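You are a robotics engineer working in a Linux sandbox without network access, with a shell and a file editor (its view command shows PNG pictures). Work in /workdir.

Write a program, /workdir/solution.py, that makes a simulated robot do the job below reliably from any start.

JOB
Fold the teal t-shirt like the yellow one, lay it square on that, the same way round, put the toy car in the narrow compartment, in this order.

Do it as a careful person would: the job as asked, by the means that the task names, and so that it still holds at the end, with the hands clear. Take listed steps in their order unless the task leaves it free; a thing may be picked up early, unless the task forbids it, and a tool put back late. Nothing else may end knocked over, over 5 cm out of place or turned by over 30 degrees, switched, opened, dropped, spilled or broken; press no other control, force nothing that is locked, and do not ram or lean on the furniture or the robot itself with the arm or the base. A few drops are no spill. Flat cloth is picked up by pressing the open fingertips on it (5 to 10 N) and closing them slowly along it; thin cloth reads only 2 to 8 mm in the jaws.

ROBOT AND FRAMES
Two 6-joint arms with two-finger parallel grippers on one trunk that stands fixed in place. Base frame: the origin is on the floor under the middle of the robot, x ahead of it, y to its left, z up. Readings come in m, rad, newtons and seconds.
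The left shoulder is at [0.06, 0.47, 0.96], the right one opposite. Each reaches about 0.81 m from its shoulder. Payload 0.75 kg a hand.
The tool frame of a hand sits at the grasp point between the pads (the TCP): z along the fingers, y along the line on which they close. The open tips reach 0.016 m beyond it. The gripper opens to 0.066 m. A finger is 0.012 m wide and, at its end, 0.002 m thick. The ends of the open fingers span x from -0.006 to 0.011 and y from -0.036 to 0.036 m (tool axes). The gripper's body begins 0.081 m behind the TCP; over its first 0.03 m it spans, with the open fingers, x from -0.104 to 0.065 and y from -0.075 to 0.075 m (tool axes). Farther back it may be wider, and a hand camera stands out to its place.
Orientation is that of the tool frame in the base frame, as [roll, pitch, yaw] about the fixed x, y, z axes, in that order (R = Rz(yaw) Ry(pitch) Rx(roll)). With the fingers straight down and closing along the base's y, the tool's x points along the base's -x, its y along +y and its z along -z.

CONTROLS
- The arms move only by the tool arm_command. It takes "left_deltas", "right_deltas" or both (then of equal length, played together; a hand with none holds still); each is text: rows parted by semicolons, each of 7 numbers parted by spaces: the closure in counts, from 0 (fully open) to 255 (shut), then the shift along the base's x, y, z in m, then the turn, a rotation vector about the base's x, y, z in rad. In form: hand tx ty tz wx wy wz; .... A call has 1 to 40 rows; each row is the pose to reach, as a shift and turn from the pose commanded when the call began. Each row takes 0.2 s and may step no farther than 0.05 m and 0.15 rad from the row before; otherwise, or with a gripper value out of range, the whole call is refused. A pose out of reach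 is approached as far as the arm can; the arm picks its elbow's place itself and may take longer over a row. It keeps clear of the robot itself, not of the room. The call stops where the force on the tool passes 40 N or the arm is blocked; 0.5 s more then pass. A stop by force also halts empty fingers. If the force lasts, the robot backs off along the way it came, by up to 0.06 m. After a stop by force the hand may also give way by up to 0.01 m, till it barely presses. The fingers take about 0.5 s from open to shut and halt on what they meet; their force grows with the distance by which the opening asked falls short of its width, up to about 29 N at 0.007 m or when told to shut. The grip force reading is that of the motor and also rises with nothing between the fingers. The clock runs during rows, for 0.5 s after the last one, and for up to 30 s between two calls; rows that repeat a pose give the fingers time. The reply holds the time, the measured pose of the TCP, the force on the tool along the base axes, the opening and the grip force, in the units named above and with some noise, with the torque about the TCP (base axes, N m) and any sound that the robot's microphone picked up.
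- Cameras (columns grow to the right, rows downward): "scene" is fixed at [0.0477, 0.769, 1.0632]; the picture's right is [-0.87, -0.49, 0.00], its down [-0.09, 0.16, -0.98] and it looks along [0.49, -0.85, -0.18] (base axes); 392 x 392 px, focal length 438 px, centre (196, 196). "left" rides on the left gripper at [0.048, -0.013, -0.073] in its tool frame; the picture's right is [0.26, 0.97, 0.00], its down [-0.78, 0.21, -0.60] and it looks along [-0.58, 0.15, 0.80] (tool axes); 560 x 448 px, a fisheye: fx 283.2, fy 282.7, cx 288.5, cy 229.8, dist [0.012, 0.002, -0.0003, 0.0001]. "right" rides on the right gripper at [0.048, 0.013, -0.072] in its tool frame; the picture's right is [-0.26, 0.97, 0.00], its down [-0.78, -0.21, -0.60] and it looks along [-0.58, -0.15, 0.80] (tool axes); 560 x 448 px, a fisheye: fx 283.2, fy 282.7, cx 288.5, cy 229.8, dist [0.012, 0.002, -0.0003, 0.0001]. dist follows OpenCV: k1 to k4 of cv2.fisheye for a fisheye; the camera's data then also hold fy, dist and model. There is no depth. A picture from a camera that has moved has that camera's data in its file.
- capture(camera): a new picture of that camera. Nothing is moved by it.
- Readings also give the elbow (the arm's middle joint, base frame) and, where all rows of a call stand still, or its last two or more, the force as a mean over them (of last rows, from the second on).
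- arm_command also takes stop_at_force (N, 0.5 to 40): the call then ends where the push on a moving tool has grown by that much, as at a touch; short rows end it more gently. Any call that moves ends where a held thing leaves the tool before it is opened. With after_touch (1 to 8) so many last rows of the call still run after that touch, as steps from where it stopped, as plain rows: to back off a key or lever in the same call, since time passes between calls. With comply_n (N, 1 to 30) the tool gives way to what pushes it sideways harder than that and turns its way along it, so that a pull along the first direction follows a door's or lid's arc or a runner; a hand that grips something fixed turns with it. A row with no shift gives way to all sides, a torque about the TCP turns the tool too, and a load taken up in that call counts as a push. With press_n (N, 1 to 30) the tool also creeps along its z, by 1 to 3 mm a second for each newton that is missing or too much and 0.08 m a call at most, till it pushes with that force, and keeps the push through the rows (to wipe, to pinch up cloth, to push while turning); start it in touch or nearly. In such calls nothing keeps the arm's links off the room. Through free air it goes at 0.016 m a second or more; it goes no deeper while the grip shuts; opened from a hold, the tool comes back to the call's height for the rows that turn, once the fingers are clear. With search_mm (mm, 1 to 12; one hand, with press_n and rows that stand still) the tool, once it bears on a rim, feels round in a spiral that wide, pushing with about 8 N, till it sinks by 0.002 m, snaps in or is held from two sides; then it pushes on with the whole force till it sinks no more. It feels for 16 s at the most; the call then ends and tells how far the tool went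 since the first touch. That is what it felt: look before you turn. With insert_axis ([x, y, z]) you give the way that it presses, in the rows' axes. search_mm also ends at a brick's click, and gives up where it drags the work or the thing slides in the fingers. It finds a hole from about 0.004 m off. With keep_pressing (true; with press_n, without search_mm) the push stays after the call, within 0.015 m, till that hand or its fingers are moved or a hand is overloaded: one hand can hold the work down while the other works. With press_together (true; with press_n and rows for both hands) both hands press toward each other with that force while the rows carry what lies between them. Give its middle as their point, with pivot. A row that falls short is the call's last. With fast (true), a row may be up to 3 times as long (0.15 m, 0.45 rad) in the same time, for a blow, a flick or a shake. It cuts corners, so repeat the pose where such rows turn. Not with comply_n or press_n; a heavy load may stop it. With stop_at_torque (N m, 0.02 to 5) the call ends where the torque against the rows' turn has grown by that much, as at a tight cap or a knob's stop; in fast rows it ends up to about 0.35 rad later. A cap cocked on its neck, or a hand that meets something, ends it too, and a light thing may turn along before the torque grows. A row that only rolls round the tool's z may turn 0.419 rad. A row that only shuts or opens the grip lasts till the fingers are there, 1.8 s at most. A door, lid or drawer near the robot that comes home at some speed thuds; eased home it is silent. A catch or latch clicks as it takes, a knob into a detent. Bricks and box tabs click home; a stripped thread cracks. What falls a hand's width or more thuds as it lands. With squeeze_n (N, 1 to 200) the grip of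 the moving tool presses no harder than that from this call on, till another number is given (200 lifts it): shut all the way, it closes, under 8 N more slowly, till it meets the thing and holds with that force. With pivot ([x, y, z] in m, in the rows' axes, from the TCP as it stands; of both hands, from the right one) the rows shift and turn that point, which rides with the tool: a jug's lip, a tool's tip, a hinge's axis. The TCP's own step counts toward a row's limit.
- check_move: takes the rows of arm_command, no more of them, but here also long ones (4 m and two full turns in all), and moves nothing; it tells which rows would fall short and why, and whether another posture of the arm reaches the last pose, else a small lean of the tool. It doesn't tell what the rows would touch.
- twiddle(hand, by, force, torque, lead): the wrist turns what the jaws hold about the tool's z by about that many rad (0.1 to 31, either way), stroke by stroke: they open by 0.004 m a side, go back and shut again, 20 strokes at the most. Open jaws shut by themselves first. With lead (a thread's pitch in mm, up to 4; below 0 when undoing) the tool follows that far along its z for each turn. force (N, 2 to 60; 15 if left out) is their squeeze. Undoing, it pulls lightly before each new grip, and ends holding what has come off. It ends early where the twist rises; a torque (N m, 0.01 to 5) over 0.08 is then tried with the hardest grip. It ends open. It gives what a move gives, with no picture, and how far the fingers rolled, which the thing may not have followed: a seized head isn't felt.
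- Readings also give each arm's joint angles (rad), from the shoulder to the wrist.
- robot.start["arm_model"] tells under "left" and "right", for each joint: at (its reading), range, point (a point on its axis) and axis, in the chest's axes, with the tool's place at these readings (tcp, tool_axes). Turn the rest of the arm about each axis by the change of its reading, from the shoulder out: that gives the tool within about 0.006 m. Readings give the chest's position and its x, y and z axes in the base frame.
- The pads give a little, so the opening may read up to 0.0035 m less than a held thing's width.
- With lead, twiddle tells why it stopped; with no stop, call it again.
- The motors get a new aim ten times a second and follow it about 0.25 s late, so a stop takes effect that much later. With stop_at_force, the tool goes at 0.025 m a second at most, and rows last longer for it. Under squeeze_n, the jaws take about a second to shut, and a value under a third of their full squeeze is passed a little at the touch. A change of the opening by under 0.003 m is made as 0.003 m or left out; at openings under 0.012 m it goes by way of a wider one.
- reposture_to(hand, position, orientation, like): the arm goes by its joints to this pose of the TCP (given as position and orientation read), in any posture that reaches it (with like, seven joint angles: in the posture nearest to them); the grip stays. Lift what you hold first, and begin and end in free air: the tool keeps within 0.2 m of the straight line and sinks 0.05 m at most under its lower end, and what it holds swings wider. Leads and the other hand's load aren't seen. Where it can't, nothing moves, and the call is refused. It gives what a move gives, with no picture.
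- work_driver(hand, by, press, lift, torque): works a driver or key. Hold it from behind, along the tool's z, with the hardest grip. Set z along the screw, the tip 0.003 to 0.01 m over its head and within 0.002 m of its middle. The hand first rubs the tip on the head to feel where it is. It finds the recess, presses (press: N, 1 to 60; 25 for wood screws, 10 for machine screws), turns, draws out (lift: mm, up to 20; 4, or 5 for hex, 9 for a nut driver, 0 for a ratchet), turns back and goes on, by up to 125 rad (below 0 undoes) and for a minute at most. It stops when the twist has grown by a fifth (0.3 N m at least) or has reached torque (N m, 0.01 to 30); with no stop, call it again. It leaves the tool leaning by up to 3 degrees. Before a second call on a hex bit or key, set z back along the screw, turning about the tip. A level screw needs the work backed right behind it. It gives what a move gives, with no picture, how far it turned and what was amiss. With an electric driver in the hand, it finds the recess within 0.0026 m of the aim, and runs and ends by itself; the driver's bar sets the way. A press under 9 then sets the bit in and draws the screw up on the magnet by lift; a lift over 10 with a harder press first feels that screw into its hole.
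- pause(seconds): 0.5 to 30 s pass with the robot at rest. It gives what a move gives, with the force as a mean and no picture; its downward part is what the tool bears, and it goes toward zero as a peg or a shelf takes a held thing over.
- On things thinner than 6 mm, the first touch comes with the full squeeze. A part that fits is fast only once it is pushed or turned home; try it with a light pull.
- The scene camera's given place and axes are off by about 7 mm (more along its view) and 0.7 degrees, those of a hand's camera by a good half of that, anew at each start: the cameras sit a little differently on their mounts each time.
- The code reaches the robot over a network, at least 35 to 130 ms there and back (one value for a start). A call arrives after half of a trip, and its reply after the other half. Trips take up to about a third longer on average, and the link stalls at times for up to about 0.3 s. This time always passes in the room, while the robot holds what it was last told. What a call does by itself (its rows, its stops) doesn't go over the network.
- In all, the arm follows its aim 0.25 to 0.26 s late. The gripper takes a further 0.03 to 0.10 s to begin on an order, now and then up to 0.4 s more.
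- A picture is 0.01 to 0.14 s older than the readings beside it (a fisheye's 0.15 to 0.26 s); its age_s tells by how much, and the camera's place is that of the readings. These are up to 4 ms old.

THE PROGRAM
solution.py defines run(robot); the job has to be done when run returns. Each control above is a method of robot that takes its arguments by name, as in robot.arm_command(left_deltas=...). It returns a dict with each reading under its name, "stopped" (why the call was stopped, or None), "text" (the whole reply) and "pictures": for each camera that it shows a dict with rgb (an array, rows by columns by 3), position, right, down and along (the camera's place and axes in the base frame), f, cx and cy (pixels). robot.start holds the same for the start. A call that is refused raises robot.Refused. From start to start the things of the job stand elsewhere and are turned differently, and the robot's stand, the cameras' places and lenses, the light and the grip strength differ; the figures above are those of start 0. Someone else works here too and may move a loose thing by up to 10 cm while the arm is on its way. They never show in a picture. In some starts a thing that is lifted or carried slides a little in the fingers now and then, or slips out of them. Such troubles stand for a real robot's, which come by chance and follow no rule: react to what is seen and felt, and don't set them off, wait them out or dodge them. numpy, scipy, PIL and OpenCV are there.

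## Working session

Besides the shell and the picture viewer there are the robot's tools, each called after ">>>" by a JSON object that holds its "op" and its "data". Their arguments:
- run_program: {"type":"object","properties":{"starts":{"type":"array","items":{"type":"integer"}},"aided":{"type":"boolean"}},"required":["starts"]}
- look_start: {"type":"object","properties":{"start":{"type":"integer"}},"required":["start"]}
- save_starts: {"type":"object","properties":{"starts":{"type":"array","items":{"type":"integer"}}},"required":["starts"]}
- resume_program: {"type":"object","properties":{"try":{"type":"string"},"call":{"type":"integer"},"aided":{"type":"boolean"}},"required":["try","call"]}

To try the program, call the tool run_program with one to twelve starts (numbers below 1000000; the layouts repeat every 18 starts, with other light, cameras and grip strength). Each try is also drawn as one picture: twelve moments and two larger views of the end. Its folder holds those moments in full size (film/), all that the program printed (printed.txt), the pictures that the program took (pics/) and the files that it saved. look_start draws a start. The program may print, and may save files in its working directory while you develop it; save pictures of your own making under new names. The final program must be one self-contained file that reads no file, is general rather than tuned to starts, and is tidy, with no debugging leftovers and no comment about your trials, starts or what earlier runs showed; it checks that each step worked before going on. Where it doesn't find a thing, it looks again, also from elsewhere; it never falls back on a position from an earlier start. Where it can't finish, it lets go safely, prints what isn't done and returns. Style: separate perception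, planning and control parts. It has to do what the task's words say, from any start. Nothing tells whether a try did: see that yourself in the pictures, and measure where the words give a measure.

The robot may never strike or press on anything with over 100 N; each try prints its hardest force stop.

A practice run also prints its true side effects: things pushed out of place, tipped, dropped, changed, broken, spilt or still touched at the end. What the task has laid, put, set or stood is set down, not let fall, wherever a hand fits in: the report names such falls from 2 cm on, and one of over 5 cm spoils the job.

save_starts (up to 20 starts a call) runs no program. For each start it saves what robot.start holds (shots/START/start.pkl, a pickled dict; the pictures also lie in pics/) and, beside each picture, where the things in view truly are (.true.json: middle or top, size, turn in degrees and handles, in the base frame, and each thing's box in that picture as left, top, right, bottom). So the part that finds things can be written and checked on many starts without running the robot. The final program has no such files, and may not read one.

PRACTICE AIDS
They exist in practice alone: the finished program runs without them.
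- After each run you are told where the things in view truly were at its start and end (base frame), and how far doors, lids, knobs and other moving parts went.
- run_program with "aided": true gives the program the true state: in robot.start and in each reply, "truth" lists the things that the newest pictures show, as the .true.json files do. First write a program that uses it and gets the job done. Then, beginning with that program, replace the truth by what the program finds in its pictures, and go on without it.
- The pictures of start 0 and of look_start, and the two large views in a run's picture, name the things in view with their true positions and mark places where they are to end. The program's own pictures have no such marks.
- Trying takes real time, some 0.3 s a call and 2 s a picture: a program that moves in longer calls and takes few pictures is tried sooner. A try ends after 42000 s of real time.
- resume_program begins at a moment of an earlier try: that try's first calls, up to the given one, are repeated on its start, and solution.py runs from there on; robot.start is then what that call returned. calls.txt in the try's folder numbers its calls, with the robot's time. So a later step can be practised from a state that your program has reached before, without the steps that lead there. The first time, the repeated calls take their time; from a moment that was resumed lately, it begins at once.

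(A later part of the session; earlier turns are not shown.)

```bash
cd /workdir; cat src/b2_things.py src/b3_shirt.py
```

```text
# =====================================================================================
# Perception: the things on the table
# =====================================================================================

class Block(namedtuple("Block", "centre yaw size top")):
    """An upright block; its first size is measured along `yaw`."""

    def local(self, points):
        return (np.asarray(points)[..., :2] - self.centre) @ np.c_[along(self.yaw), perp(along(self.yaw))]

    def distance(self, points):
        """How far points lie outside of its outline, seen from above."""
        beyond = np.abs(self.local(points)) - np.asarray(self.size) / 2
        return np.linalg.norm(np.maximum(beyond, 0), axis=-1) + np.minimum(beyond.max(-1), 0)

    def at(self, offsets):
        """The places that lie so far ahead and to the left of its middle."""
        return self.centre + np.asarray(offsets) @ np.array([along(self.yaw), perp(along(self.yaw))])

    def corners(self):
        return self.at(np.array([(1, 1), (1, -1), (-1, -1), (-1, 1)]) * self.size / 2)

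    def carried(self, old, new):
        """Where this block is once the block `old`, which holds it, has become `new`."""
        return self._replace(centre=new.at(old.local(self.centre)), yaw=self.yaw + new.yaw - old.yaw)

    def facing(self, direction):
        """The same block, with the one of its four yaws that is nearest to the direction."""
        quarters = int(np.round(wrap(direction - self.yaw) / (np.pi / 2)))
        size = np.asarray(self.size)[::-1] if quarters % 2 else self.size
        return self._replace(yaw=wrap(self.yaw + quarters * np.pi / 2), size=size)


COLOURS = {     # bounds on log(red / green) and log(blue / green), the table being grey
    "teal": (-3.0, -0.3, -0.08, 0.28),
    "pink": (0.15, 0.62, 0.055, 0.4),
    "red": (0.62, 3.0, -0.06, 0.3),
    "yellow": (-0.1, 0.22, -3.0, -0.33),
}


def coloured(view, name):
    red, blue = np.log(view.colour[..., 0] / view.colour[..., 1]), np.log(view.colour[..., 2] / view.colour[..., 1])
    low_red, high_red, low_blue, high_blue = COLOURS[name]
    return (low_red < red) & (red < high_red) & (low_blue < blue) & (blue < high_blue)


class Plan:
    """A map of a level plane, seen from above."""

    def __init__(self, z, low=(0.1, -0.75), high=(1.1, 0.7), cell=0.004):
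        self.low, self.cell = np.array(low, float), cell
        x, y = np.meshgrid(np.arange(low[0], high[0], cell), np.arange(low[1], high[1], cell))
        self.points = np.dstack([x, y, np.full_like(x, z)])

    def places(self, pixels):
        return self.low + np.asarray(pixels) * self.cell

    def pixels(self, places):
        return (np.asarray(places)[..., :2] - self.low) / self.cell

    def blend(self, views, image_of):
        """The mean of the views' images on this plane, steep and near views counting most."""
        total, weights = 0.0, 0.0
        for view in views:
            pixels = view.project(self.points)
            steepness = (view.p[2] - self.points[..., 2]) / np.linalg.norm(self.points - view.p, axis=2)
            weight = (sample(~view.hidden, pixels) > 0.99) * np.maximum(steepness, 0) ** 4
            total, weights = total + weight * sample(image_of(view), pixels), weights + weight
        return total / np.maximum(weights, 1e-6), weights > 0.01

    def filled(self, outline):
        mask = np.zeros(self.points.shape[:2], np.uint8)
        return cv2.fillPoly(mask, [np.int32(np.round(self.pixels(outline)))], 1)

    def patches(self, mask, least_area):
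        """The outlines of the mask's patches, the largest first."""
        outlines = cv2.findContours(mask.astype(np.uint8), cv2.RETR_EXTERNAL, cv2.CHAIN_APPROX_NONE)[0]
        return [self.places(outline[:, 0]) for outline in sorted(outlines, key=cv2.contourArea, reverse=True)
                if cv2.contourArea(outline) * self.cell ** 2 > least_area]


def block_around(points, top):
    centre, size, angle = cv2.minAreaRect(np.float32(points))
    return Block(np.array(centre), rad(angle), np.array(size), top)


def coloured_blocks(views, names, top, least_area):
    """Rough blocks around the patches that show these colours at a height."""
    plan = Plan(top)
    share, _ = plan.blend(views, lambda view: sum(coloured(view, name) for name in names))
    mask = cv2.morphologyEx((share > 0.55).astype(np.uint8), cv2.MORPH_CLOSE, disc(3))
    return [block_around(outline, top) for outline in plan.patches(mask, least_area)]


def outline_rays(view, names, near, bottom):
    """The rays along the outline of the coloured thing that the rough block `near` stands for."""
    mask = sum(coloured(view, name) for name in names).astype(np.uint8)
    mask = cv2.morphologyEx(cv2.morphologyEx(mask, cv2.MORPH_CLOSE, disc(2)), cv2.MORPH_OPEN, disc(1))
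    outlines = cv2.findContours(mask, cv2.RETR_EXTERNAL, cv2.CHAIN_APPROX_NONE)[0]
    pixels = np.concatenate([outline[:, 0] for outline in outlines if len(outline) > 30] + [np.zeros((0, 2))]) + 0.5
    rays = view.rays(pixels)
    pixels = pixels[(rays[:, 2] < -0.3) & (np.abs(block_misfit(near, bottom, view.p, rays)) < 0.02)]
    if len(pixels) < 20:
        return np.zeros((0, 3))
    hull = cv2.convexHull(np.float32(view.on_plane(pixels, near.top)[:, :2]))
    depth = np.array([cv2.pointPolygonTest(hull, tuple(p), True) for p in view.on_plane(pixels, near.top)[:, :2]])
    visible = cv2.erode((~view.hidden).astype(np.uint8), disc(3), borderValue=0)
    return view.rays(spread(pixels[(depth < 0.003) & (sample(visible, pixels) > 0.5)], 80))


def block_misfit(block, bottom, origin, rays):
    """How far rays pass outside of a block."""
    heights = np.linspace(bottom, block.top, 5)[:, None]
    places = origin + rays * ((heights - origin[2]) / np.minimum(rays[:, 2], -0.01))[..., None]
    return block.distance(places).min(0) * np.abs(rays[:, 2])


def fit_block(views, names, guess, bottom=TABLE_Z):
    """The block whose outline fits the coloured thing's in all the views."""
    outlines = [(view.p, outline_rays(view, names, guess, bottom)) for view in views]
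    if sum(len(rays) for _, rays in outlines) < 30:
        return guess
    x = start = np.r_[guess.centre, guess.yaw, guess.size, guess.top]
    leeway = np.array([0.02, 0.02, 0.3, 0.02, 0.02, 0.002])

    def residuals(x, scale):
        block = Block(x[:2], x[2], x[3:5], x[5])
        misfits = np.concatenate([block_misfit(block, bottom, *outline) for outline in outlines])
        return np.r_[0.3 * softened(misfits / scale), (x - start) / leeway]

    for scale in (0.006, 0.002):
        x = least_squares(residuals, x, args=(scale,), x_scale=leeway, max_nfev=20).x
    return Block(x[:2], x[2], x[3:5], x[5])


def star_centre(views, outline, height):
    """The middle of the white print on the shirt within this outline, or None."""
    plan = Plan(height, outline.min(0) - 0.02, outline.max(0) + 0.02, 0.002)
    white, _ = plan.blend(views, lambda view: (np.abs(np.log(view.colour / view.colour[..., 1:2])).max(2) < 0.2)
                          & (view.colour[..., 1] > 0.6))
    stars = plan.patches((white > 0.5) & (cv2.erode(plan.filled(outline), disc(6)) > 0), 0.0004)
    return stars[0].mean(0) if stars else None


BOX_HEIGHT, PILE_HEIGHT, CAR_HEIGHT = 0.068, 0.042, 0.03
CAR_BODY, CAR_SIZE = (0.067, 0.024), (0.074, 0.041)


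def find_pile(views):
    """The yellow shirt, its yaw pointing to its collar."""
    top = TABLE_Z + PILE_HEIGHT
    blocks = coloured_blocks(views, ["yellow"], top, 0.015)
    if not blocks:
        return None
    steep = sorted(views, key=lambda view: unit(np.append(blocks[0].centre, top) - view.p)[2])
    pile = fit_block(steep[:3], ["yellow"], blocks[0], top - 0.012)
    star = star_centre(views, pile.corners(), top)
    return None if star is None else pile.facing(heading(pile.centre - star))


def find_box(views, pile, contents=("yellow",)):
    """The box that the pile lies in, its yaw pointing from its narrow compartment to the pile."""
    colours = ["pink", *contents]
    blocks = coloured_blocks(views, colours, TABLE_Z + BOX_HEIGHT, 0.03)
    blocks = [block for block in blocks if block.distance(pile.centre) < 0]
    if not blocks:
        return None
    box = fit_block(views, colours, fit_block(views, colours, blocks[0]))
    lengthwise = along(box.yaw + np.argmax(box.size) * np.pi / 2)
    return box.facing(heading(lengthwise * np.sign(lengthwise @ along(pile.yaw))))


def find_compartment(views, box, pile):
    """The narrow compartment: it lies between the box's end and the bright top of the divider."""
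    plan = Plan(box.top, box.centre - 0.2, box.centre + 0.2, 0.002)
    brightness, seen = plan.blend(views, lambda view: view.colour[..., 2] * coloured(view, "pink"))
    local = box.local(plan.points)
    inside = seen & (np.abs(local[..., 1]) < 0.4 * box.size[1])
    widths = 2 * box.local(pile.centre)[0] + np.arange(-0.016, 0.025, 0.002)
    profile = np.array([brightness[inside & (np.abs(local[..., 0] + box.size[0] / 2 - width) < 0.0015)].mean()
                        for width in widths])
    width = widths[np.argmax(profile - ndimage.grey_opening(profile, 7))]
    return Block(box.at(((width - box.size[0]) / 2, 0)), box.yaw, np.array([width, box.size[1]]) - 0.006, box.top)


def find_car(views):
    """The red thing that has the toy car's size, its yaw pointing along it."""
    cars = []
    for block in coloured_blocks(views, ["red"], TABLE_Z + CAR_HEIGHT, 0.0008):
        block = fit_block(views, ["red"], block, TABLE_Z + 0.008)
        cars.append(block.facing(block.yaw + np.argmax(block.size) * np.pi / 2))
    car = min(cars, key=lambda car: dist(car.size, CAR_BODY), default=None)
    return car._replace(size=np.array(CAR_SIZE)) if car and dist(car.size, CAR_BODY) < 0.022 else None


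def free_room(views, car):
    """Places on the table, and how far each lies from all things but the car."""
    plan = Plan(TABLE_Z + 0.01)
    bare, seen = plan.blend(views, lambda view: (np.abs(np.log(view.colour / view.colour[..., 1:2])).max(2) < 0.09)
                            & (np.abs(np.log(view.colour[..., 1])) < 0.4))
    taken = ((bare < 0.5) | ~seen) & (car.distance(plan.points) > 0.025)
    taken = cv2.morphologyEx(taken.astype(np.uint8), cv2.MORPH_OPEN, disc(1))
    return plan.points[..., :2].reshape(-1, 2), ndimage.distance_transform_edt(taken == 0).ravel() * plan.cell
# =====================================================================================
# Perception: the teal shirt
# =====================================================================================

Corner = namedtuple("Corner", "place inward sharpness")


class Shirt(namedtuple("Shirt", "outline star whole")):
    """The lying shirt: its outline (counter-clockwise, a point every 2 mm), the middle of its print
    if that shows, and whether all of the outline was in sight."""

    def block(self, direction):
        return block_around(self.outline, TABLE_Z).facing(direction)

    def fill(self):
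        """The share of its block that it covers."""
        return cv2.contourArea(np.float32(self.outline)) / np.prod(self.block(0.0).size)

    def corners(self, side=0.03):
        """The outline's jutting corners; `sharpness` is the angle by which the outline turns there."""
        steps, outline = int(side / 0.002), self.outline
        before, after = outline - np.roll(outline, steps, 0), np.roll(outline, -steps, 0) - outline
        turn = wrap(np.arctan2(after[:, 1], after[:, 0]) - np.arctan2(before[:, 1], before[:, 0]))
        peaks = (turn == ndimage.maximum_filter1d(turn, 2 * steps, mode="wrap")) & (turn > rad(30))
        return [Corner(outline[i], unit(unit(after[i]) - unit(before[i])), turn[i]) for i in np.nonzero(peaks)[0]]

    def corner_near(self, place):
        near = [c for c in self.corners(0.024) if c.sharpness > rad(45) and dist(c.place, place) < 0.035]
        return min(near, key=lambda c: dist(c.place, place), default=None)

    def nearest(self, place):
        return self.outline[np.argmin(np.linalg.norm(self.outline - place, axis=1))]

    def sides(self, block, ahead):
        """Its left and its right edge, so far ahead of the middle of its block."""
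        local = block.local(self.outline)
        across = local[np.abs(local[:, 0] - ahead) < 0.005, 1]
        return block.at([(ahead, across.max()), (ahead, across.min())])


def find_shirt(views, height):
    """The shirt whose edges lie at this height over the table, or None."""
    plan = Plan(TABLE_Z + height, (0.1, -0.55), (0.95, 0.7), 0.002)
    share, seen = plan.blend(views, lambda view: coloured(view, "teal"))
    outlines = plan.patches(cv2.morphologyEx((share > 0.7).astype(np.uint8), cv2.MORPH_CLOSE, disc(2)), 0.006)
    if not outlines:
        return None
    outline = outlines[0] if cv2.contourArea(np.float32(outlines[0]), True) > 0 else outlines[0][::-1]
    outline = ndimage.gaussian_filter1d(outline, 1.0, axis=0, mode="wrap")
    run = np.r_[0, np.cumsum(np.linalg.norm(np.roll(outline, -1, 0) - outline, axis=1))]
    outline = np.c_[tuple(np.interp(np.arange(0, run[-1], 0.002), run[:-1], line, period=run[-1])
                          for line in outline.T)]
    rim = cv2.dilate(plan.filled(outline), disc(4)) - cv2.erode(plan.filled(outline), disc(1))
    return Shirt(outline, star_centre(views, outline, TABLE_Z + height), bool(seen[rim > 0].all()))


def hanging_ends(views, holder):
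    """The ends of the hanging shirt, the lowest first: for each, its middle 2 cm above its tip."""
    offsets = np.arange(-0.14, 0.141, 0.004)
    heights = np.arange(holder[2] - 0.5, holder[2] - 0.15, 0.004)
    space = np.stack(np.meshgrid(holder[0] + offsets, holder[1] + offsets, heights, indexing="ij"), -1)
    possible, witnesses = np.ones(space.shape[:3], bool), np.zeros(space.shape[:3])
    for view in views:
        pixels = view.project(space.reshape(-1, len(heights), 3))
        teal = cv2.dilate(coloured(view, "teal").astype(np.uint8), disc(1))
        teal, seen = (sample(image, pixels).reshape(possible.shape) > 0.5 for image in (teal, ~view.hidden))
        possible &= teal | ~seen
        witnesses += teal
    labels, count = ndimage.label(possible & (witnesses >= 2))
    if not count:
        return []
    cloth = labels == 1 + np.argmax(np.bincount(labels.ravel())[1:])
    underside = np.where(cloth.any(2), cloth.argmax(2), len(heights))
    ends = []
    for level in range(underside.min(), underside.min() + 12):
        lobes = ndimage.label(underside <= level + 5, np.ones((3, 3)))[0]
        for lobe in np.unique(lobes[underside == level]):
            if underside[lobes == lobe].min() == level:
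                ends.append(np.append(space[lobes == lobe, 0, :2].mean(0), heights[0] + 0.004 * level + 0.016))
    return ends


# The shirt's pattern: across from its middle line, and up from its hem.
HEM_CORNER, ARMPIT, SLEEVE_TIP, SHOULDER = np.array([(0.135, 0.0), (0.146, 0.217), (0.231, 0.272), (0.128, 0.332)])
SLEEVE = [ARMPIT, (0.182, 0.202), SLEEVE_TIP, SHOULDER]
COLLAR = [(0.056, 0.368), (0.05, 0.376), (0.025, 0.364), (0.0, 0.362)]
MIRROR = np.array([-1.0, 1.0])


def stitched(corners):
    """Points every 6 mm along a line through the corners."""
    corners = np.array(corners, float)
    return np.concatenate([np.linspace(a, b, int(dist(a, b) / 0.006) + 1, endpoint=False)
                           for a, b in zip(corners, corners[1:])])


OPEN_SLEEVE = stitched([(0.144, 0.18)] + SLEEVE + COLLAR[:1])
OPEN_SIDE = stitched([(0.0, 0.0), HEM_CORNER] + SLEEVE + COLLAR)
OPEN_TOP = stitched([(0.142, 0.14)] + SLEEVE + COLLAR + [MIRROR * p for p in COLLAR[-2::-1] + [SHOULDER]])


class Lie(namedtuple("Lie", "origin angle fit")):
    """How the pattern lies on the table, and the share of it that the outline bears out."""

    def axes(self):
        return np.array([along(self.angle), perp(along(self.angle))])

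    def table(self, points):
        return self.origin + np.asarray(points) @ self.axes()

    def pattern(self, places):
        return (np.asarray(places)[..., :2] - self.origin) @ self.axes().T


def fit_pattern(shirt, part, tip=SLEEVE_TIP):
    """Where a part of the pattern fits the shirt's outline best; `tip` is a corner of that part."""
    tree = cKDTree(shirt.outline)

    def gaps(x):
        return tree.query(Lie(x[:2], x[2], 0).table(part))[0]

    tries = [np.append(corner.place - Lie(0.0, angle, 0).table(tip), angle)
             for corner in shirt.corners() for angle in rad(np.arange(0, 360, 6))]
    tries.sort(key=lambda x: np.minimum(gaps(x), 0.025).sum())
    fits = [minimize(lambda x: np.log1p((gaps(x) / 0.005) ** 2).sum(), x, method="Nelder-Mead",
                     options={"initial_simplex": x + np.r_[np.zeros((1, 3)), np.diag([0.01, 0.01, 0.06])],
                              "xatol": 3e-4, "fatol": 0.1}) for x in tries[:4]]
    if not fits:
        return Lie(np.zeros(2), 0.0, 0.0)
    x = min(fits, key=lambda fit: fit.fun).x
    return Lie(x[:2], wrap(x[2]), float(np.mean(gaps(x) < 0.012)))


def open_sleeve_tips(shirt):
    """The corners that are the tips of sleeves lying flat."""
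    tips = []
    for side in (np.ones(2), MIRROR):
        lie = fit_pattern(shirt, OPEN_SLEEVE * side, SLEEVE_TIP * side)
        if lie.fit > 0.95:
            tips.append(shirt.corner_near(lie.table(SLEEVE_TIP * side)))
    return [tip for tip in tips if tip]


def folded_edge(shirt, lie):
    """How far from the middle line the side opposite the open one ends, from the hem to the shoulder."""
    points = lie.pattern(shirt.outline)
    return np.array([-points[np.abs(points[:, 1] - up) < 0.004, 0].min(initial=0.0)
                     for up in np.linspace(0.03, 0.32, 16)])
```

```bash
cd /workdir; cat src/c_planning.py
```

```text
# =====================================================================================
# Planning: poses
# =====================================================================================

HAND_HULL = np.array([(0.065, 0.0, -0.09), (0.03, 0.075, -0.097), (0.03, -0.075, -0.097), (-0.03, 0.075, -0.097),
                      (-0.03, -0.075, -0.097), (0.0, 0.06, -0.06), (0.0, -0.06, -0.06), (-0.115, 0.0, -0.125)])
GOOD_MARGIN = 0.15
SIDES = {"left": 1, "right": -1}
REST = {h: Pose(np.array([0.36, 0.3 * side, 1.08]), FINGERS_DOWN) for h, side in SIDES.items()}


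def raised(pose, height):
    return Pose(pose.tip + UP * height, pose.R)


def backed(pose, distance):
    return Pose(pose.tip - pose.R[:, 2] * distance, pose.R)


def yaw_of(pose):
    return heading(-perp(pose.R[:2, 1]))


def nearer_way_round(yaw, direction):
    """The yaw or its opposite, whichever is nearer to the direction."""
    return direction + wrap(2 * (yaw - direction)) / 2


def reaching(arm, tip, yaw, toward=None, least=0.0):
    """The pose at `tip` that leans least, toward the arm's bearing unless told otherwise."""
    tip = np.asarray(tip, float)
    toward = arm.bearing(tip) if toward is None else toward
    most = 50 + 400 * np.clip(tip[2] - TABLE_Z - 0.04, 0, 0.15)
    poses = [Pose(tip, tool_axes(yaw, lean, toward)) for lean in np.arange(least, rad(most), rad(2))]
    return max(poses, key=lambda pose: min(arm.margin(pose), GOOD_MARGIN))


def sidelong(arm, tip, yaw, toward, lean=rad(40)):
    """A pose that leans this way, or as nearly so as the arm's reach allows."""
    sense = np.sign(wrap(arm.bearing(tip) - toward))
    poses = [Pose(tip, tool_axes(yaw, lean + more, toward + sense * swing))
             for swing in rad(np.arange(0, 50, 5)) for more in rad([0, 5, 10])]
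    return max(poses, key=lambda pose: min(arm.margin(pose), 0.1))


def pinching(arm, place, yaw, height=0.0):
    """The pose for a pinch: it leans only so that both fingertips stay level."""
    toward = nearer_way_round(yaw, arm.bearing(place))
    R = reaching(arm, above(place, height - 0.012), yaw, toward).R
    return Pose(above(place, height) + 0.006 * np.clip(R[2, 0] / 0.15, -1, 1) * R[:, 0], R)


def scooping(edge, inward, yaw, depth, height, opening):
    """A pose leaning over an edge, its lower fingertip at that depth within the edge and that height."""
    R = tool_axes(yaw, rad(40), inward)
    return Pose(above(edge + along(inward) * depth, height) + R[:, 1] * np.sign(R[2, 1]) * opening / 2, R)


def viewing(arm, target, height, yaw):
    """A pose whose camera sees the target from that height, clear of the fingers."""
    wanted = np.asarray(target)[:2] - along(yaw) * (0.25 * height - 0.048)
    tip = above(arm.shoulder[:2] + unit(wanted - arm.shoulder[:2]) * np.clip(arm.radius(wanted), 0.25, 0.56),
                height - 0.089)
    return reaching(arm, tip, yaw, least=np.arctan2(max(arm.radius(wanted) - 0.56, 0), height))


def survey_poses(shift):
    """Poses of both hands whose pictures, taken together, show the table from many sides."""
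    plan = [((0.36, 0.30, 1.12), 0, 0, 0), ((0.44, 0.42, 1.05), 60, 0, 0), ((0.42, 0.38, 1.0), 20, 25, -90),
            ((0.40, 0.25, 1.0), -20, 25, 90), ((0.34, 0.2, 0.92), -10, 0, 0), ((0.42, 0.26, 1.10), -80, 0, 0),
            ((0.56, 0.25, 1.08), -150, 22, -25), ((0.52, 0.22, 1.05), -30, 15, -25)]
    return [{h: Pose((np.array(tip) + shift) * [1, side, 1], tool_axes(rad(yaw * side), rad(lean), rad(toward * side)))
             for h, side in SIDES.items()} for tip, yaw, lean, toward in plan]


# =====================================================================================
# Planning: unfolding and folding
# =====================================================================================

Bench = namedtuple("Bench", "near right left")      # the part of the table where the shirt is folded
STRIP_WIDTH, STRIP_LENGTH = 0.162, 0.385
HANGING_END_Z, HANGING_LENGTH = 0.93, 0.41
NEAREST_X = 0.265                                   # the hands keep this far from the trunk


def bench_on(table):
    return Bench(table.near, min(-0.05, table.left - 0.39), table.left)


def ways_through(arms, legs, yaws):
    """Poses for both hands; a leg gives each hand's x, y, height and, unless it is the usual one, yaw."""
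    return {h: [reaching(arms[h], above(leg[i][:2], leg[i][2]), (*leg[i], yaws[i])[3]) for leg in legs]
            for i, h in enumerate(HANDS)}


def corner_to_lift(arm, shirt, bench, attempt):
    """The corner to lift the shirt by: a sleeve's tip if one is known, else sharp corners in turn."""
    def usable(corner):
        return (arm.radius(corner.place) < 0.67 and corner.place[0] > bench.near + 0.005
                and bench.right - 0.03 < corner.place[1] < bench.left)

    corners = sorted(filter(usable, shirt.corners()), key=lambda c: arm.radius(c.place) + (c.sharpness < rad(60)))
    tips = [tip for tip in open_sleeve_tips(shirt) if usable(tip)] if attempt else []
    choice = tips or corners[:3]
    return choice[attempt % len(choice)] if choice else None


def corner_pinch(arm, corner, depth):
    place = corner.place + depth * corner.inward
    return pinching(arm, place, nearer_way_round(heading(corner.inward), arm.bearing(place)))


def hanging_place(bench):
    return np.array([max(bench.near + 0.14, 0.42), bench.right + 0.17])


def hoisting(arm, start, bench):
    place = hanging_place(bench)
    return [raised(start, 0.04),
            reaching(arm, np.append((start.tip[:2] + place) / 2, 1.1), arm.bearing(place), least=rad(30)),
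            reaching(arm, np.append(place, HANGING_END_Z + HANGING_LENGTH), arm.bearing(place), least=rad(60))]


def round_the_hanging_end(arm, bench):
    """Three poses on an arc round the hanging shirt's end, looking at it."""
    place = hanging_place(bench)
    ways = arm.bearing(place) + rad([45, 0, -40])
    return [Pose(np.append(place + [0, -0.03] - along(way) * 0.18, HANGING_END_Z + 0.04), tool_axes(way, rad(lean)))
            for way, lean in zip(ways, (65, 42, 65))]


def taking_the_end(arm, bench, end):
    pose = Pose(end, tool_axes(arm.bearing(hanging_place(bench)) - rad(35), rad(78)))
    return [backed(pose, distance) for distance in (0.06, 0.02, -0.008)]


def diagonal_lay(arms, bench, span):
    """Stretch the shirt between the hands, then lay it down while drawing it toward the robot."""
    x, y = np.clip(bench.near + 0.015, 0.27, 0.35), min(bench.right + 0.05, bench.left - 0.41)
    start = hanging_place(bench)[0] + 0.03
    legs = [((start, y + 0.33, 0.5), (start, y + 0.03, 0.26))]
    legs += [((x + ahead, y + span - 0.02, height), (x + ahead, y, height))
             for ahead, height in ((0.23, 0.335), (0.275, 0.305), (0.195, 0.215), (0.035, 0.06), (0.0, 0.02))]
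    return ways_through(arms, legs, rad([-45, 60]))


def shoulder_pinch(arm, shirt, lie, depth):
    """A pinch on the shoulder, beside the collar, where the first fold is to run."""
    points = lie.pattern(shirt.outline)
    top = points[np.abs(points[:, 0] - 0.105) < 0.004, 1].max()
    return pinching(arm, lie.table((0.105, top - depth)), lie.angle)


def curtain_lay(arms, bench, held):
    """Lift the shirt by a shoulder and a hem corner and lay it out flat, the held side folded over.

    Gives both hands' ways, and the right hand's further way that turns the hem corner over."""
    left, right = held["left"].tip, held["right"].tip
    x, y, span = max(bench.near + 0.03, 0.29), bench.right + 0.012, dist(left[:2], right[:2])
    far, yaws = min(x + 0.44, 0.795), (0.0, rad(65))
    yaw = yaw_of(held["left"])
    legs = [((left[0] - 0.01, left[1], 0.05, yaw), (right[0] + 0.005, right[1] + 0.003, 0.04)),
            ((x + 0.2, y + span - 0.02, 0.26, yaw / 2), (x + 0.08, y, 0.24))]
    for x_left, up_left, x_right, up_right in (
            (far - 0.16, 0.375, far - 0.24, 0.36), (far, 0.345, far - 0.10, 0.32), (x + 0.36, 0.29, x + 0.31, 0.26),
            (x + 0.28, 0.245, x + 0.255, 0.21), (x + 0.15, 0.14, x + 0.13, 0.125),
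            (x + 0.02, 0.035, x - 0.005, 0.045), (x, 0.018, x - 0.03, 0.025)):
        apart = np.sqrt(span ** 2 - (x_left - x_right) ** 2 - (up_left - up_right) ** 2)
        legs.append(((x_left, y + apart, up_left), (x_right, y, up_right)))
    turning = [reaching(arms["right"], above((x + ahead, y), height), yaws[1])
               for ahead, height in ((-0.015, 0.045), (0.012, 0.045), (0.03, 0.03), (0.04, 0.016))]
    return ways_through(arms, legs, yaws), turning


def hem_pinch(arm, corner, depth):
    return pinching(arm, corner.place + depth * corner.inward, heading(corner.inward) - np.pi / 2)


def sleeve_pinch(arm, shirt, lie, depth):
    """A pinch on the sleeve's upper edge near its tip, with the wrist wound up for turning it over."""
    outward = unit(lie.table(SLEEVE_TIP) - lie.table(SHOULDER))
    place = shirt.nearest(lie.table(SLEEVE_TIP) - 0.03 * outward) - depth * perp(outward)
    return pinching(arm, place, min(heading(outward) + np.pi, arm.bearing(place) + rad(160)))


def side_fold(arms, lie, held, crease):
    """Fold the open side over at the crease; the left hand rolls so that the sleeve turns over with it."""
    left, right = (lie.pattern(held[h].tip) for h in HANDS)
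    sleeve, hem = left[0] - crease, max(right[0] - crease, 0.04)
    yaws = [yaw_of(held[h]) % (2 * np.pi) for h in HANDS]
    ways = {h: [] for h in HANDS}
    for out, up, up_hem, rolled in ((0.97, 0.2, 0.015, 0.0), (0.6, 0.65, 0.035, 0.25), (0.05, 0.98, 0.048, 0.5),
                                    (-0.4, 0.88, 0.045, 0.75), (-0.75, 0.55, 0.033, 0.95), (-0.97, 0.2, 0.018, 1.0)):
        yaw = yaws[0] + rolled * (lie.angle + rad(30) - yaws[0])
        tip = above(lie.table((crease + out * sleeve, left[1])), up * sleeve)
        ways["left"].append(sidelong(arms["left"], tip, yaw, lie.angle - np.pi / 2, rad(35)) if rolled
                            else Pose(tip, held["left"].R))
        tip = above(lie.table((right[0] - hem + out * hem, right[1])), up_hem)
        ways["right"].append(reaching(arms["right"], tip, yaws[1]))
    return ways


def strip_swing(arm, bench, strip):
    """Draw the strip round by its hem end, on an arc, till the collar points to the robot."""
    radius, start, end = 0.205, strip.yaw - np.pi, rad(-10)
    first = strip.at((0.085 - strip.size[0] / 2 + radius, 0))
    last = np.array([min(bench.near + 0.317, 0.655), 0.12]) - radius * along(end)
    poses = []
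    for share in np.linspace(0, 1, 9):
        angle, pivot = start + share * (end - start), first + min(share / 0.375, 1) * (last - first)
        poses.append(pinching(arm, pivot + radius * along(angle), angle, 0.005))
    return poses


def side_scoops(block, edges):
    """For each hand its edge, the heading that leads in from there, and its yaw."""
    return {h: (edge, block.yaw - side * np.pi / 2, block.yaw) for (h, side), edge in zip(SIDES.items(), edges)}


FLIP_HOLD = 0.085       # how far from the collar the strip is held for the last fold


def collar_flip(arms, bench, strip, edges):
    """Draw the strip back, then roll its collar half over the hem half, low, so that the sides stay folded."""
    hold = np.mean(edges, 0)
    back = hold[0] - max(bench.near - 0.08, NEAREST_X)
    end = strip.size[0] - FLIP_HOLD - back - 0.08
    legs = [(0.0, 0.02, 0.0), (0.015 - back, 0.025, 0.0), (-back, 0.06, 0.28), (0.01 - back, 0.07, 0.55),
            (0.05 - back, 0.07, 0.83), (0.11 - back, 0.068, 1.0), (end - 0.025, 0.055, 1.0), (end, 0.028, 1.0)]
    ways, ahead = {}, along(strip.yaw)
    for (h, side), edge, roll in zip(SIDES.items(), edges, rad([170, -145])):
        place = edge - side * 0.01 * perp(ahead)
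        ways[h] = [sidelong(arms[h], above(place + shift * ahead, height), strip.yaw + rolled * roll,
                            strip.yaw - side * np.pi / 2) for shift, height, rolled in legs]
    return ways


def carrying(arms, packet, edges, pile):
    """Carry the packet by its sides onto the pile, drawing it back at the end to lay the hem out."""
    half, hold = dist(*edges) / 2 - 0.014, packet.local(np.mean(edges, 0))[0]
    top = pile.top - TABLE_Z
    legs = [(packet, 0.0, 0.05), (packet, 0.0, 0.165), (pile, 0.03, 0.165), (pile, 0.035, top + 0.075),
            (pile, 0.012, top + 0.04), (pile, 0.004, top + 0.026)]
    return {h: [sidelong(arms[h], above(block.at((hold + ahead, side * half)), height), block.yaw,
                         block.yaw - side * np.pi / 2) for block, ahead, height in legs] for h, side in SIDES.items()}


# =====================================================================================
# Planning: the box and the car
# =====================================================================================

def wall_grip(arm, box, height):
    """A pose astride the box's end wall."""
    return reaching(arm, above(box.at((-box.size[0] / 2, 0)), height), box.yaw + np.pi / 2)


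def box_places(box, xs, ys, yaws):
    return [box._replace(centre=np.array([x, y]), yaw=yaw) for yaw in yaws for x in xs for y in ys]


def box_for_laying(arms, bench, box, pile, packet):
    """Where the box must stand for both hands to reach the pile, with room to take up the packet."""
    edge, inward, yaw = side_scoops(packet, packet.at([(0, packet.size[1] / 2), (0, -packet.size[1] / 2)]))["right"]
    poses = [scooping(edge, inward, yaw, depth, 0.0, FULL_OPENING) for depth in (-0.016, 0.02)]
    hand = np.concatenate([pose.tip + HAND_HULL @ pose.R.T for pose in poses])
    hand = hand[hand[:, 2] < box.top + 0.01]

    def worth(place):
        sides = pile.carried(box, place).at([(0.015, 0.075), (0.015, -0.075)])
        return min(min(0.73 - arms[h].radius(side) for h, side in zip(HANDS, sides)),
                   place.distance(hand).min() - 0.008, packet.distance(place.corners()).min() - 0.02,
                   place.at((-box.size[0] / 2, 0))[0] - NEAREST_X + 0.015, place.centre[0] - bench.near - 0.06,
                   0.025) - 0.01 * abs(place.yaw) - 0.01 * dist(place.centre, box.centre)

    return max(box_places(box, np.arange(0.38, 0.62, 0.01), np.arange(-0.25, -0.05, 0.01), rad([0, 10, 20, 30])),
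               key=worth)


def box_off_the_bench(bench, box):
    """Where the box leaves the bench free: where it stands, if it does so there."""
    outline = stitched(np.r_[box.corners(), box.corners()[:1]])
    if outline[outline[:, 0] < bench.near + 0.36, 1].max(initial=-1.0) < bench.right - 0.045:
        return box
    return box._replace(centre=np.array([max(box.centre[0], bench.near + 0.3), bench.right - 0.06 - box.size[1] / 2]),
                        yaw=0.0)


def room_from_box(places, bench, box):
    """How far places lie from the bench and from the ways on which the box will be moved."""
    stops = [box, box_off_the_bench(bench, box),
             box._replace(centre=np.array([max(bench.near + 0.1, 0.42), -0.22]), yaw=rad(10))]
    passing = [a._replace(centre=a.centre + share * (b.centre - a.centre), yaw=a.yaw + share * (b.yaw - a.yaw))
               for a, b in itertools.combinations(stops, 2) for share in np.linspace(0, 1, 6)]
    return np.min([block.distance(places) for block in passing] + [bench.right - 0.1 - places[:, 1]], 0)


def parking_place(arm, bench, box, places, room):
    """The roomiest place for the car to wait at, its length along the table's edge or across it."""
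    radius = np.linalg.norm(places - arm.shoulder[:2], axis=1)
    usable = (0.21 < radius) & (radius < 0.5) & (places[:, 0] > bench.near + 0.04) & (places[:, 1] > -0.55)
    places, room = places[usable], room[usable]
    return places[np.argmax(np.minimum(room, room_from_box(places, bench, box)))]


def car_grip(arm, place, yaw, height):
    return reaching(arm, above(place, height), nearer_way_round(yaw, arm.bearing(place) + rad(20)))
```

```bash
cd /workdir; cat src/d_control.py
```

```text
# =====================================================================================
# Control: moving
# =====================================================================================

ROW_SHIFT, ROW_TURN, ROWS_PER_CALL = 0.048, 0.145, 40
SHUT, EMPTY_WIDTH = 0.0, 0.0007


def rows_needed(a, b, shift=ROW_SHIFT, turn=ROW_TURN):
    travel = max(dist(a.tip, b.tip), dist(tcp(a), tcp(b)))
    return int(max(np.ceil(travel / shift), np.ceil(np.linalg.norm(rotvec(b.R @ a.R.T)) / turn), 1))


def tcp(pose):
    return pose.tip - TIP * pose.R[:, 2]


def row_text(origin, rows):
    lines = []
    for pose, opening in rows:
        closure = int(round(255 * np.clip(1 - opening / FULL_OPENING, 0, 1)))
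        change = np.r_[tcp(pose) - tcp(origin), rotvec(pose.R @ origin.R.T)]
        lines.append(f"{closure} " + " ".join(f"{x:.5f}" for x in change))
    return "; ".join(lines)


def early_end(reply):
    """Why a call ended before its last row was done, or None."""
    return reply["stopped"] or next((line for line in reply["text"].splitlines() if "out of reach" in line), None)


def listed(ways):
    return {h: [way] if isinstance(way, Pose) else list(way) for h, way in ways.items()}


class Body:
    """Moves the hands in true coordinates, and keeps the newest readings."""

    def __init__(self, robot):
        self.robot = robot
        chest = np.array(robot.start["chest position"])
        self.arms = {h: Arm(robot.start["arm_model"][h], chest) for h in HANDS}
        self.take(robot.start)
        self.opening = {h: FULL_OPENING for h in HANDS}
        self.holding = {h: False for h in HANDS}
        self.sent, self.aim, self.lag = {}, {}, {}
        for hand in HANDS:
            self.restart(hand)

    def take(self, reply):
        self.read, self.width = {}, {}
        for hand in HANDS:
            R = Rotation.from_euler("xyz", reply[hand + "_orientation"]).as_matrix()
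            self.read[hand] = Pose(np.array(reply[hand + "_position"]) + TIP * R[:, 2], R)
            self.width[hand] = reply[hand + "_width"]

    def restart(self, hand):
        """Go on from the measured pose, which the robot takes as its command after a stop."""
        self.sent[hand], self.aim[hand] = self.read[hand], self.pose(hand)
        self.lag[hand] = np.zeros(6)

    def rest(self):
        """Send both hands to their resting poses, which makes the commanded poses known exactly."""
        for hand, pose in REST.items():
            self.take(self.robot.reposture_to(
                hand=hand, position=tcp(pose).tolist(), like=np.insert(self.arms[hand].inverse(pose), 2, 0).tolist(),
                orientation=Rotation.from_matrix(pose.R).as_euler("xyz").tolist()))
            self.restart(hand)
            self.sent[hand] = pose

    def pose(self, hand):
        return self.arms[hand].true_pose(self.read[hand])

    def held(self):
        """Where the fingertips truly are, with the axes that they were sent to."""
        return {h: Pose(self.pose(h).tip, self.aim[h].R) for h in HANDS}

    def look(self, *hands, wait=0.5):
        """Pictures from these hands' cameras, once all has come to rest."""
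        self.take(self.robot.pause(seconds=wait))
        self.check_holds()
        return [View(self.robot.capture(camera=h)["pictures"][h], self.arms[h], self.read[h]) for h in hands]

    def commands(self, hand, path):
        """The poses to command for a true path: joint errors and friction are allowed for."""
        arm, lag, poses = self.arms[hand], self.lag[hand], []
        before = arm.inverse(self.aim[hand])
        for pose in path:
            q = arm.inverse(pose)
            if q is None:
                raise Failure(f"the {hand} arm does not reach {np.round(pose.tip, 2)}")
            step = q - (q if before is None else before)
            lifting = np.array([0.004, 0.0042 * abs(arm.gravity_torque(q)[1]), 0.014, 0.004, 0.005, 0.005])
            lowering = np.array([0.004, 0.0, 0.002, 0.004, 0.003, 0.005])
            lag = np.clip(lag + 4 * step, -lifting, lowering)
            poses.append((arm.forward(q - arm.joint_error(q) + lag), lag))
            before = q
        return poses

    def play(self, paths, openings=None):
        """Run equally long true paths, one for each hand named, with an opening for each pose."""
        count = len(next(iter(paths.values())))
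        done, stops = 0, 0
        while done < count:
            commands = {h: self.commands(h, paths[h][done:]) for h in paths}
            rows, index, last = {h: [] for h in paths}, [], dict(self.sent)
            for i in range(count - done):
                parts = max(rows_needed(last[h], commands[h][i][0]) for h in paths)
                if index and len(index) + parts > ROWS_PER_CALL:
                    break
                for h in paths:
                    opening = self.opening[h] if openings is None else openings[done + i]
                    rows[h] += [(between(last[h], commands[h][i][0], (k + 1) / parts), opening) for k in range(parts)]
                    last[h] = commands[h][i][0]
                index += [i] * parts
            reply = self.robot.arm_command(**{h + "_deltas": row_text(self.sent[h], rows[h]) for h in paths})
            self.take(reply)
            trouble = early_end(reply)
            row = re.search(r"row (\d+)", trouble or "")
            row = min(int(row[1]), len(index)) - 1 if row else -1
            for h in paths:
                self.sent[h], self.lag[h] = commands[h][index[row]]
                self.aim[h], self.opening[h] = paths[h][done + index[row]], rows[h][row][1]
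                if trouble:
                    self.restart(h)
            self.check_holds()
            done, stops = done + index[row] + 1, stops + bool(trouble)
            if stops > 2:
                raise Failure("an arm is held up: " + trouble)

    def check_holds(self):
        lost = [h for h in HANDS if self.holding[h] and self.width[h] < EMPTY_WIDTH]
        for hand in lost:
            self.holding[hand] = False
        if lost:
            raise Failure(f"the {' and the '.join(lost)} hand lost its hold")

    def lines(self, starts, ways, step, turn):
        """Paths along straight lines through the poses, the hands going leg by leg together."""
        paths, at = {h: [] for h in ways}, dict(starts)
        for leg in zip(*ways.values()):
            ends = dict(zip(ways, leg))
            for h, end in ends.items():
                if self.arms[h].margin(end) < -0.05:
                    raise Failure(f"the {h} arm does not reach {np.round(end.tip, 2)}")
            count = max(rows_needed(at[h], ends[h], step, turn) for h in ways)
            for h in ways:
                paths[h] += [between(at[h], ends[h], (i + 1) / count) for i in range(count)]
            at.update(ends)
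        return paths

    def move(self, step=0.028, turn=0.1, opening=None, **ways):
        """Move the hands named along straight lines through their poses."""
        paths = self.lines(self.aim, listed(ways), step, turn)
        self.play(paths, None if opening is None else [opening] * len(next(iter(paths.values()))))

    def travel(self, opening=None, step=0.025, **ways):
        """Move the hands named to their first poses by turning each joint evenly, then on along lines."""
        ways, spans, count = listed(ways), {}, 1
        for h, (end, *_) in ways.items():
            spans[h] = start, goal = self.arms[h].inverse(self.aim[h]), self.arms[h].inverse(end)
            if start is None or self.arms[h].margin(end) < 0:
                raise Failure(f"the {h} arm does not reach {np.round(end.tip, 2)}")
            coarse = [self.arms[h].forward(q) for q in np.linspace(start, goal, 7)]
            count = max(count, *(rows_needed(a, b, 0.04 / 6, 0.125 / 6) for a, b in zip(coarse, coarse[1:])))
        onward = self.lines({h: way[0] for h, way in ways.items()}, {h: way[1:] for h, way in ways.items()}, step, 0.1)
        paths = {h: [self.arms[h].forward(q) for q in np.linspace(*spans[h], count + 1)[1:]] + onward[h] for h in ways}
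        self.play(paths, None if opening is None else [opening] * len(next(iter(paths.values()))))

    def set_opening(self, hands, opening, rows=1):
        """Open or shut the fingers where they are."""
        ramp = np.linspace(max(self.opening[h] for h in hands), opening, rows + 1)[1:]
        self.holding.update({h: False for h in hands})
        self.play({h: [raised(self.aim[h], 0.0002 * (i % 2 - 1)) for i in range(rows + 1)] for h in hands},
                  [*ramp, opening])
        self.holding.update({h: opening == SHUT and self.width[h] > EMPTY_WIDTH for h in hands})


# =====================================================================================
# Control: taking hold and letting go
# =====================================================================================

class Hands(Body):
    """The ways in which the hands take hold of things."""

    def pressing(self, hand, pose, force):
        """The pose to aim at for the soft arm to press at `pose` with about this force."""
        return raised(pose, -force * self.arms[hand].radius(pose.tip) ** 2 / 310)

    def pinch(self, plan, opening=0.024):
        """Pinch up flat cloth; plan(extra) gives the hands' poses, so much farther from its edge."""
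        for extra in (0.0, 0.004, 0.009):
            poses = {h: pose for h, pose in plan(extra).items() if not self.holding[h]}
            first = 0.075 if extra else 0.12
            self.travel(opening, **{h: [raised(pose, up) for up in (first, 0.025)] for h, pose in poses.items()})
            aims = {}
            for h, pose in poses.items():
                arm = self.arms[h]
                creep = along(arm.bearing(pose.tip)) * 0.02 * max(arm.radius(pose.tip) - 0.4, 0)
                error = self.pose(h).tip - self.aim[h].tip + np.append(creep, -0.002)
                aims[h] = self.pressing(h, Pose(pose.tip - error, pose.R), 7)
            self.move(0.009, **aims)
            self.set_opening(poses, SHUT, 5)
            missed = [h for h in poses if not self.holding[h]]
            if not missed:
                return
            self.release(missed, opening, 0.05)
        raise Failure("the cloth was not caught")

    def scoop(self, edges, opening):
        """Slide the lower fingers under these edges and shut on all their layers."""
        table = {h: 0.0 for h in edges}

        def poses(*places):
            return {h: [scooping(*edges[h], depth, table[h] + height, width) for depth, height, width in places]
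                    for h in edges}

        self.travel(opening, **poses((-0.02, 0.14, opening), (-0.018, 0.03, opening)))
        self.move(0.012, **poses((-0.014, -0.005, opening)))
        table = {h: self.pose(h).tip[2] - level[0].tip[2] for h, level in poses((0.0, 0.0, opening)).items()}
        if max(table.values()) > 0.015:
            raise Failure("a hand has come down on something")
        self.move(0.01, **poses((-0.014, 0.001, opening), (0.022, 0.003, opening)))
        widths = [*np.linspace(opening, SHUT, 6)[1:], SHUT, SHUT]
        self.play(poses(*((0.022, 0.003 + 0.0007 * i, w) for i, w in enumerate(widths[1:] + [SHUT]))), widths)
        self.holding.update({h: self.width[h] > EMPTY_WIDTH for h in edges})
        if not all(self.holding[h] for h in edges):
            raise Failure("the cloth's edge was not caught")

    def drag(self, hand, poses):
        """Draw cloth along under the open fingertips."""
        self.travel(FULL_OPENING, **{hand: [raised(poses[0], 0.12), raised(poses[0], 0.04)]})
        self.move(0.015, **{hand: self.pressing(hand, poses[0], 4)})
        self.move(0.02, 0.07, **{hand: [self.pressing(hand, pose, 4) for pose in poses[1:]]})
        self.move(**{hand: raised(poses[-1], 0.1)})

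    def release(self, hands, opening=0.025, up=0.1):
        self.set_opening(hands, opening)
        self.move(**{h: reaching(self.arms[h], self.aim[h].tip + UP * up, yaw_of(self.aim[h]))
                     if self.arms[h].margin(raised(self.aim[h], up)) < 0.05 else raised(self.aim[h], up) for h in hands})

    def withdraw(self, opening):
        """Open both hands and draw the fingers out from under the cloth."""
        self.set_opening(HANDS, opening, 3)
        self.move(0.018, **{h: [backed(self.aim[h], 0.04), raised(backed(self.aim[h], 0.05), 0.1)] for h in HANDS})
```

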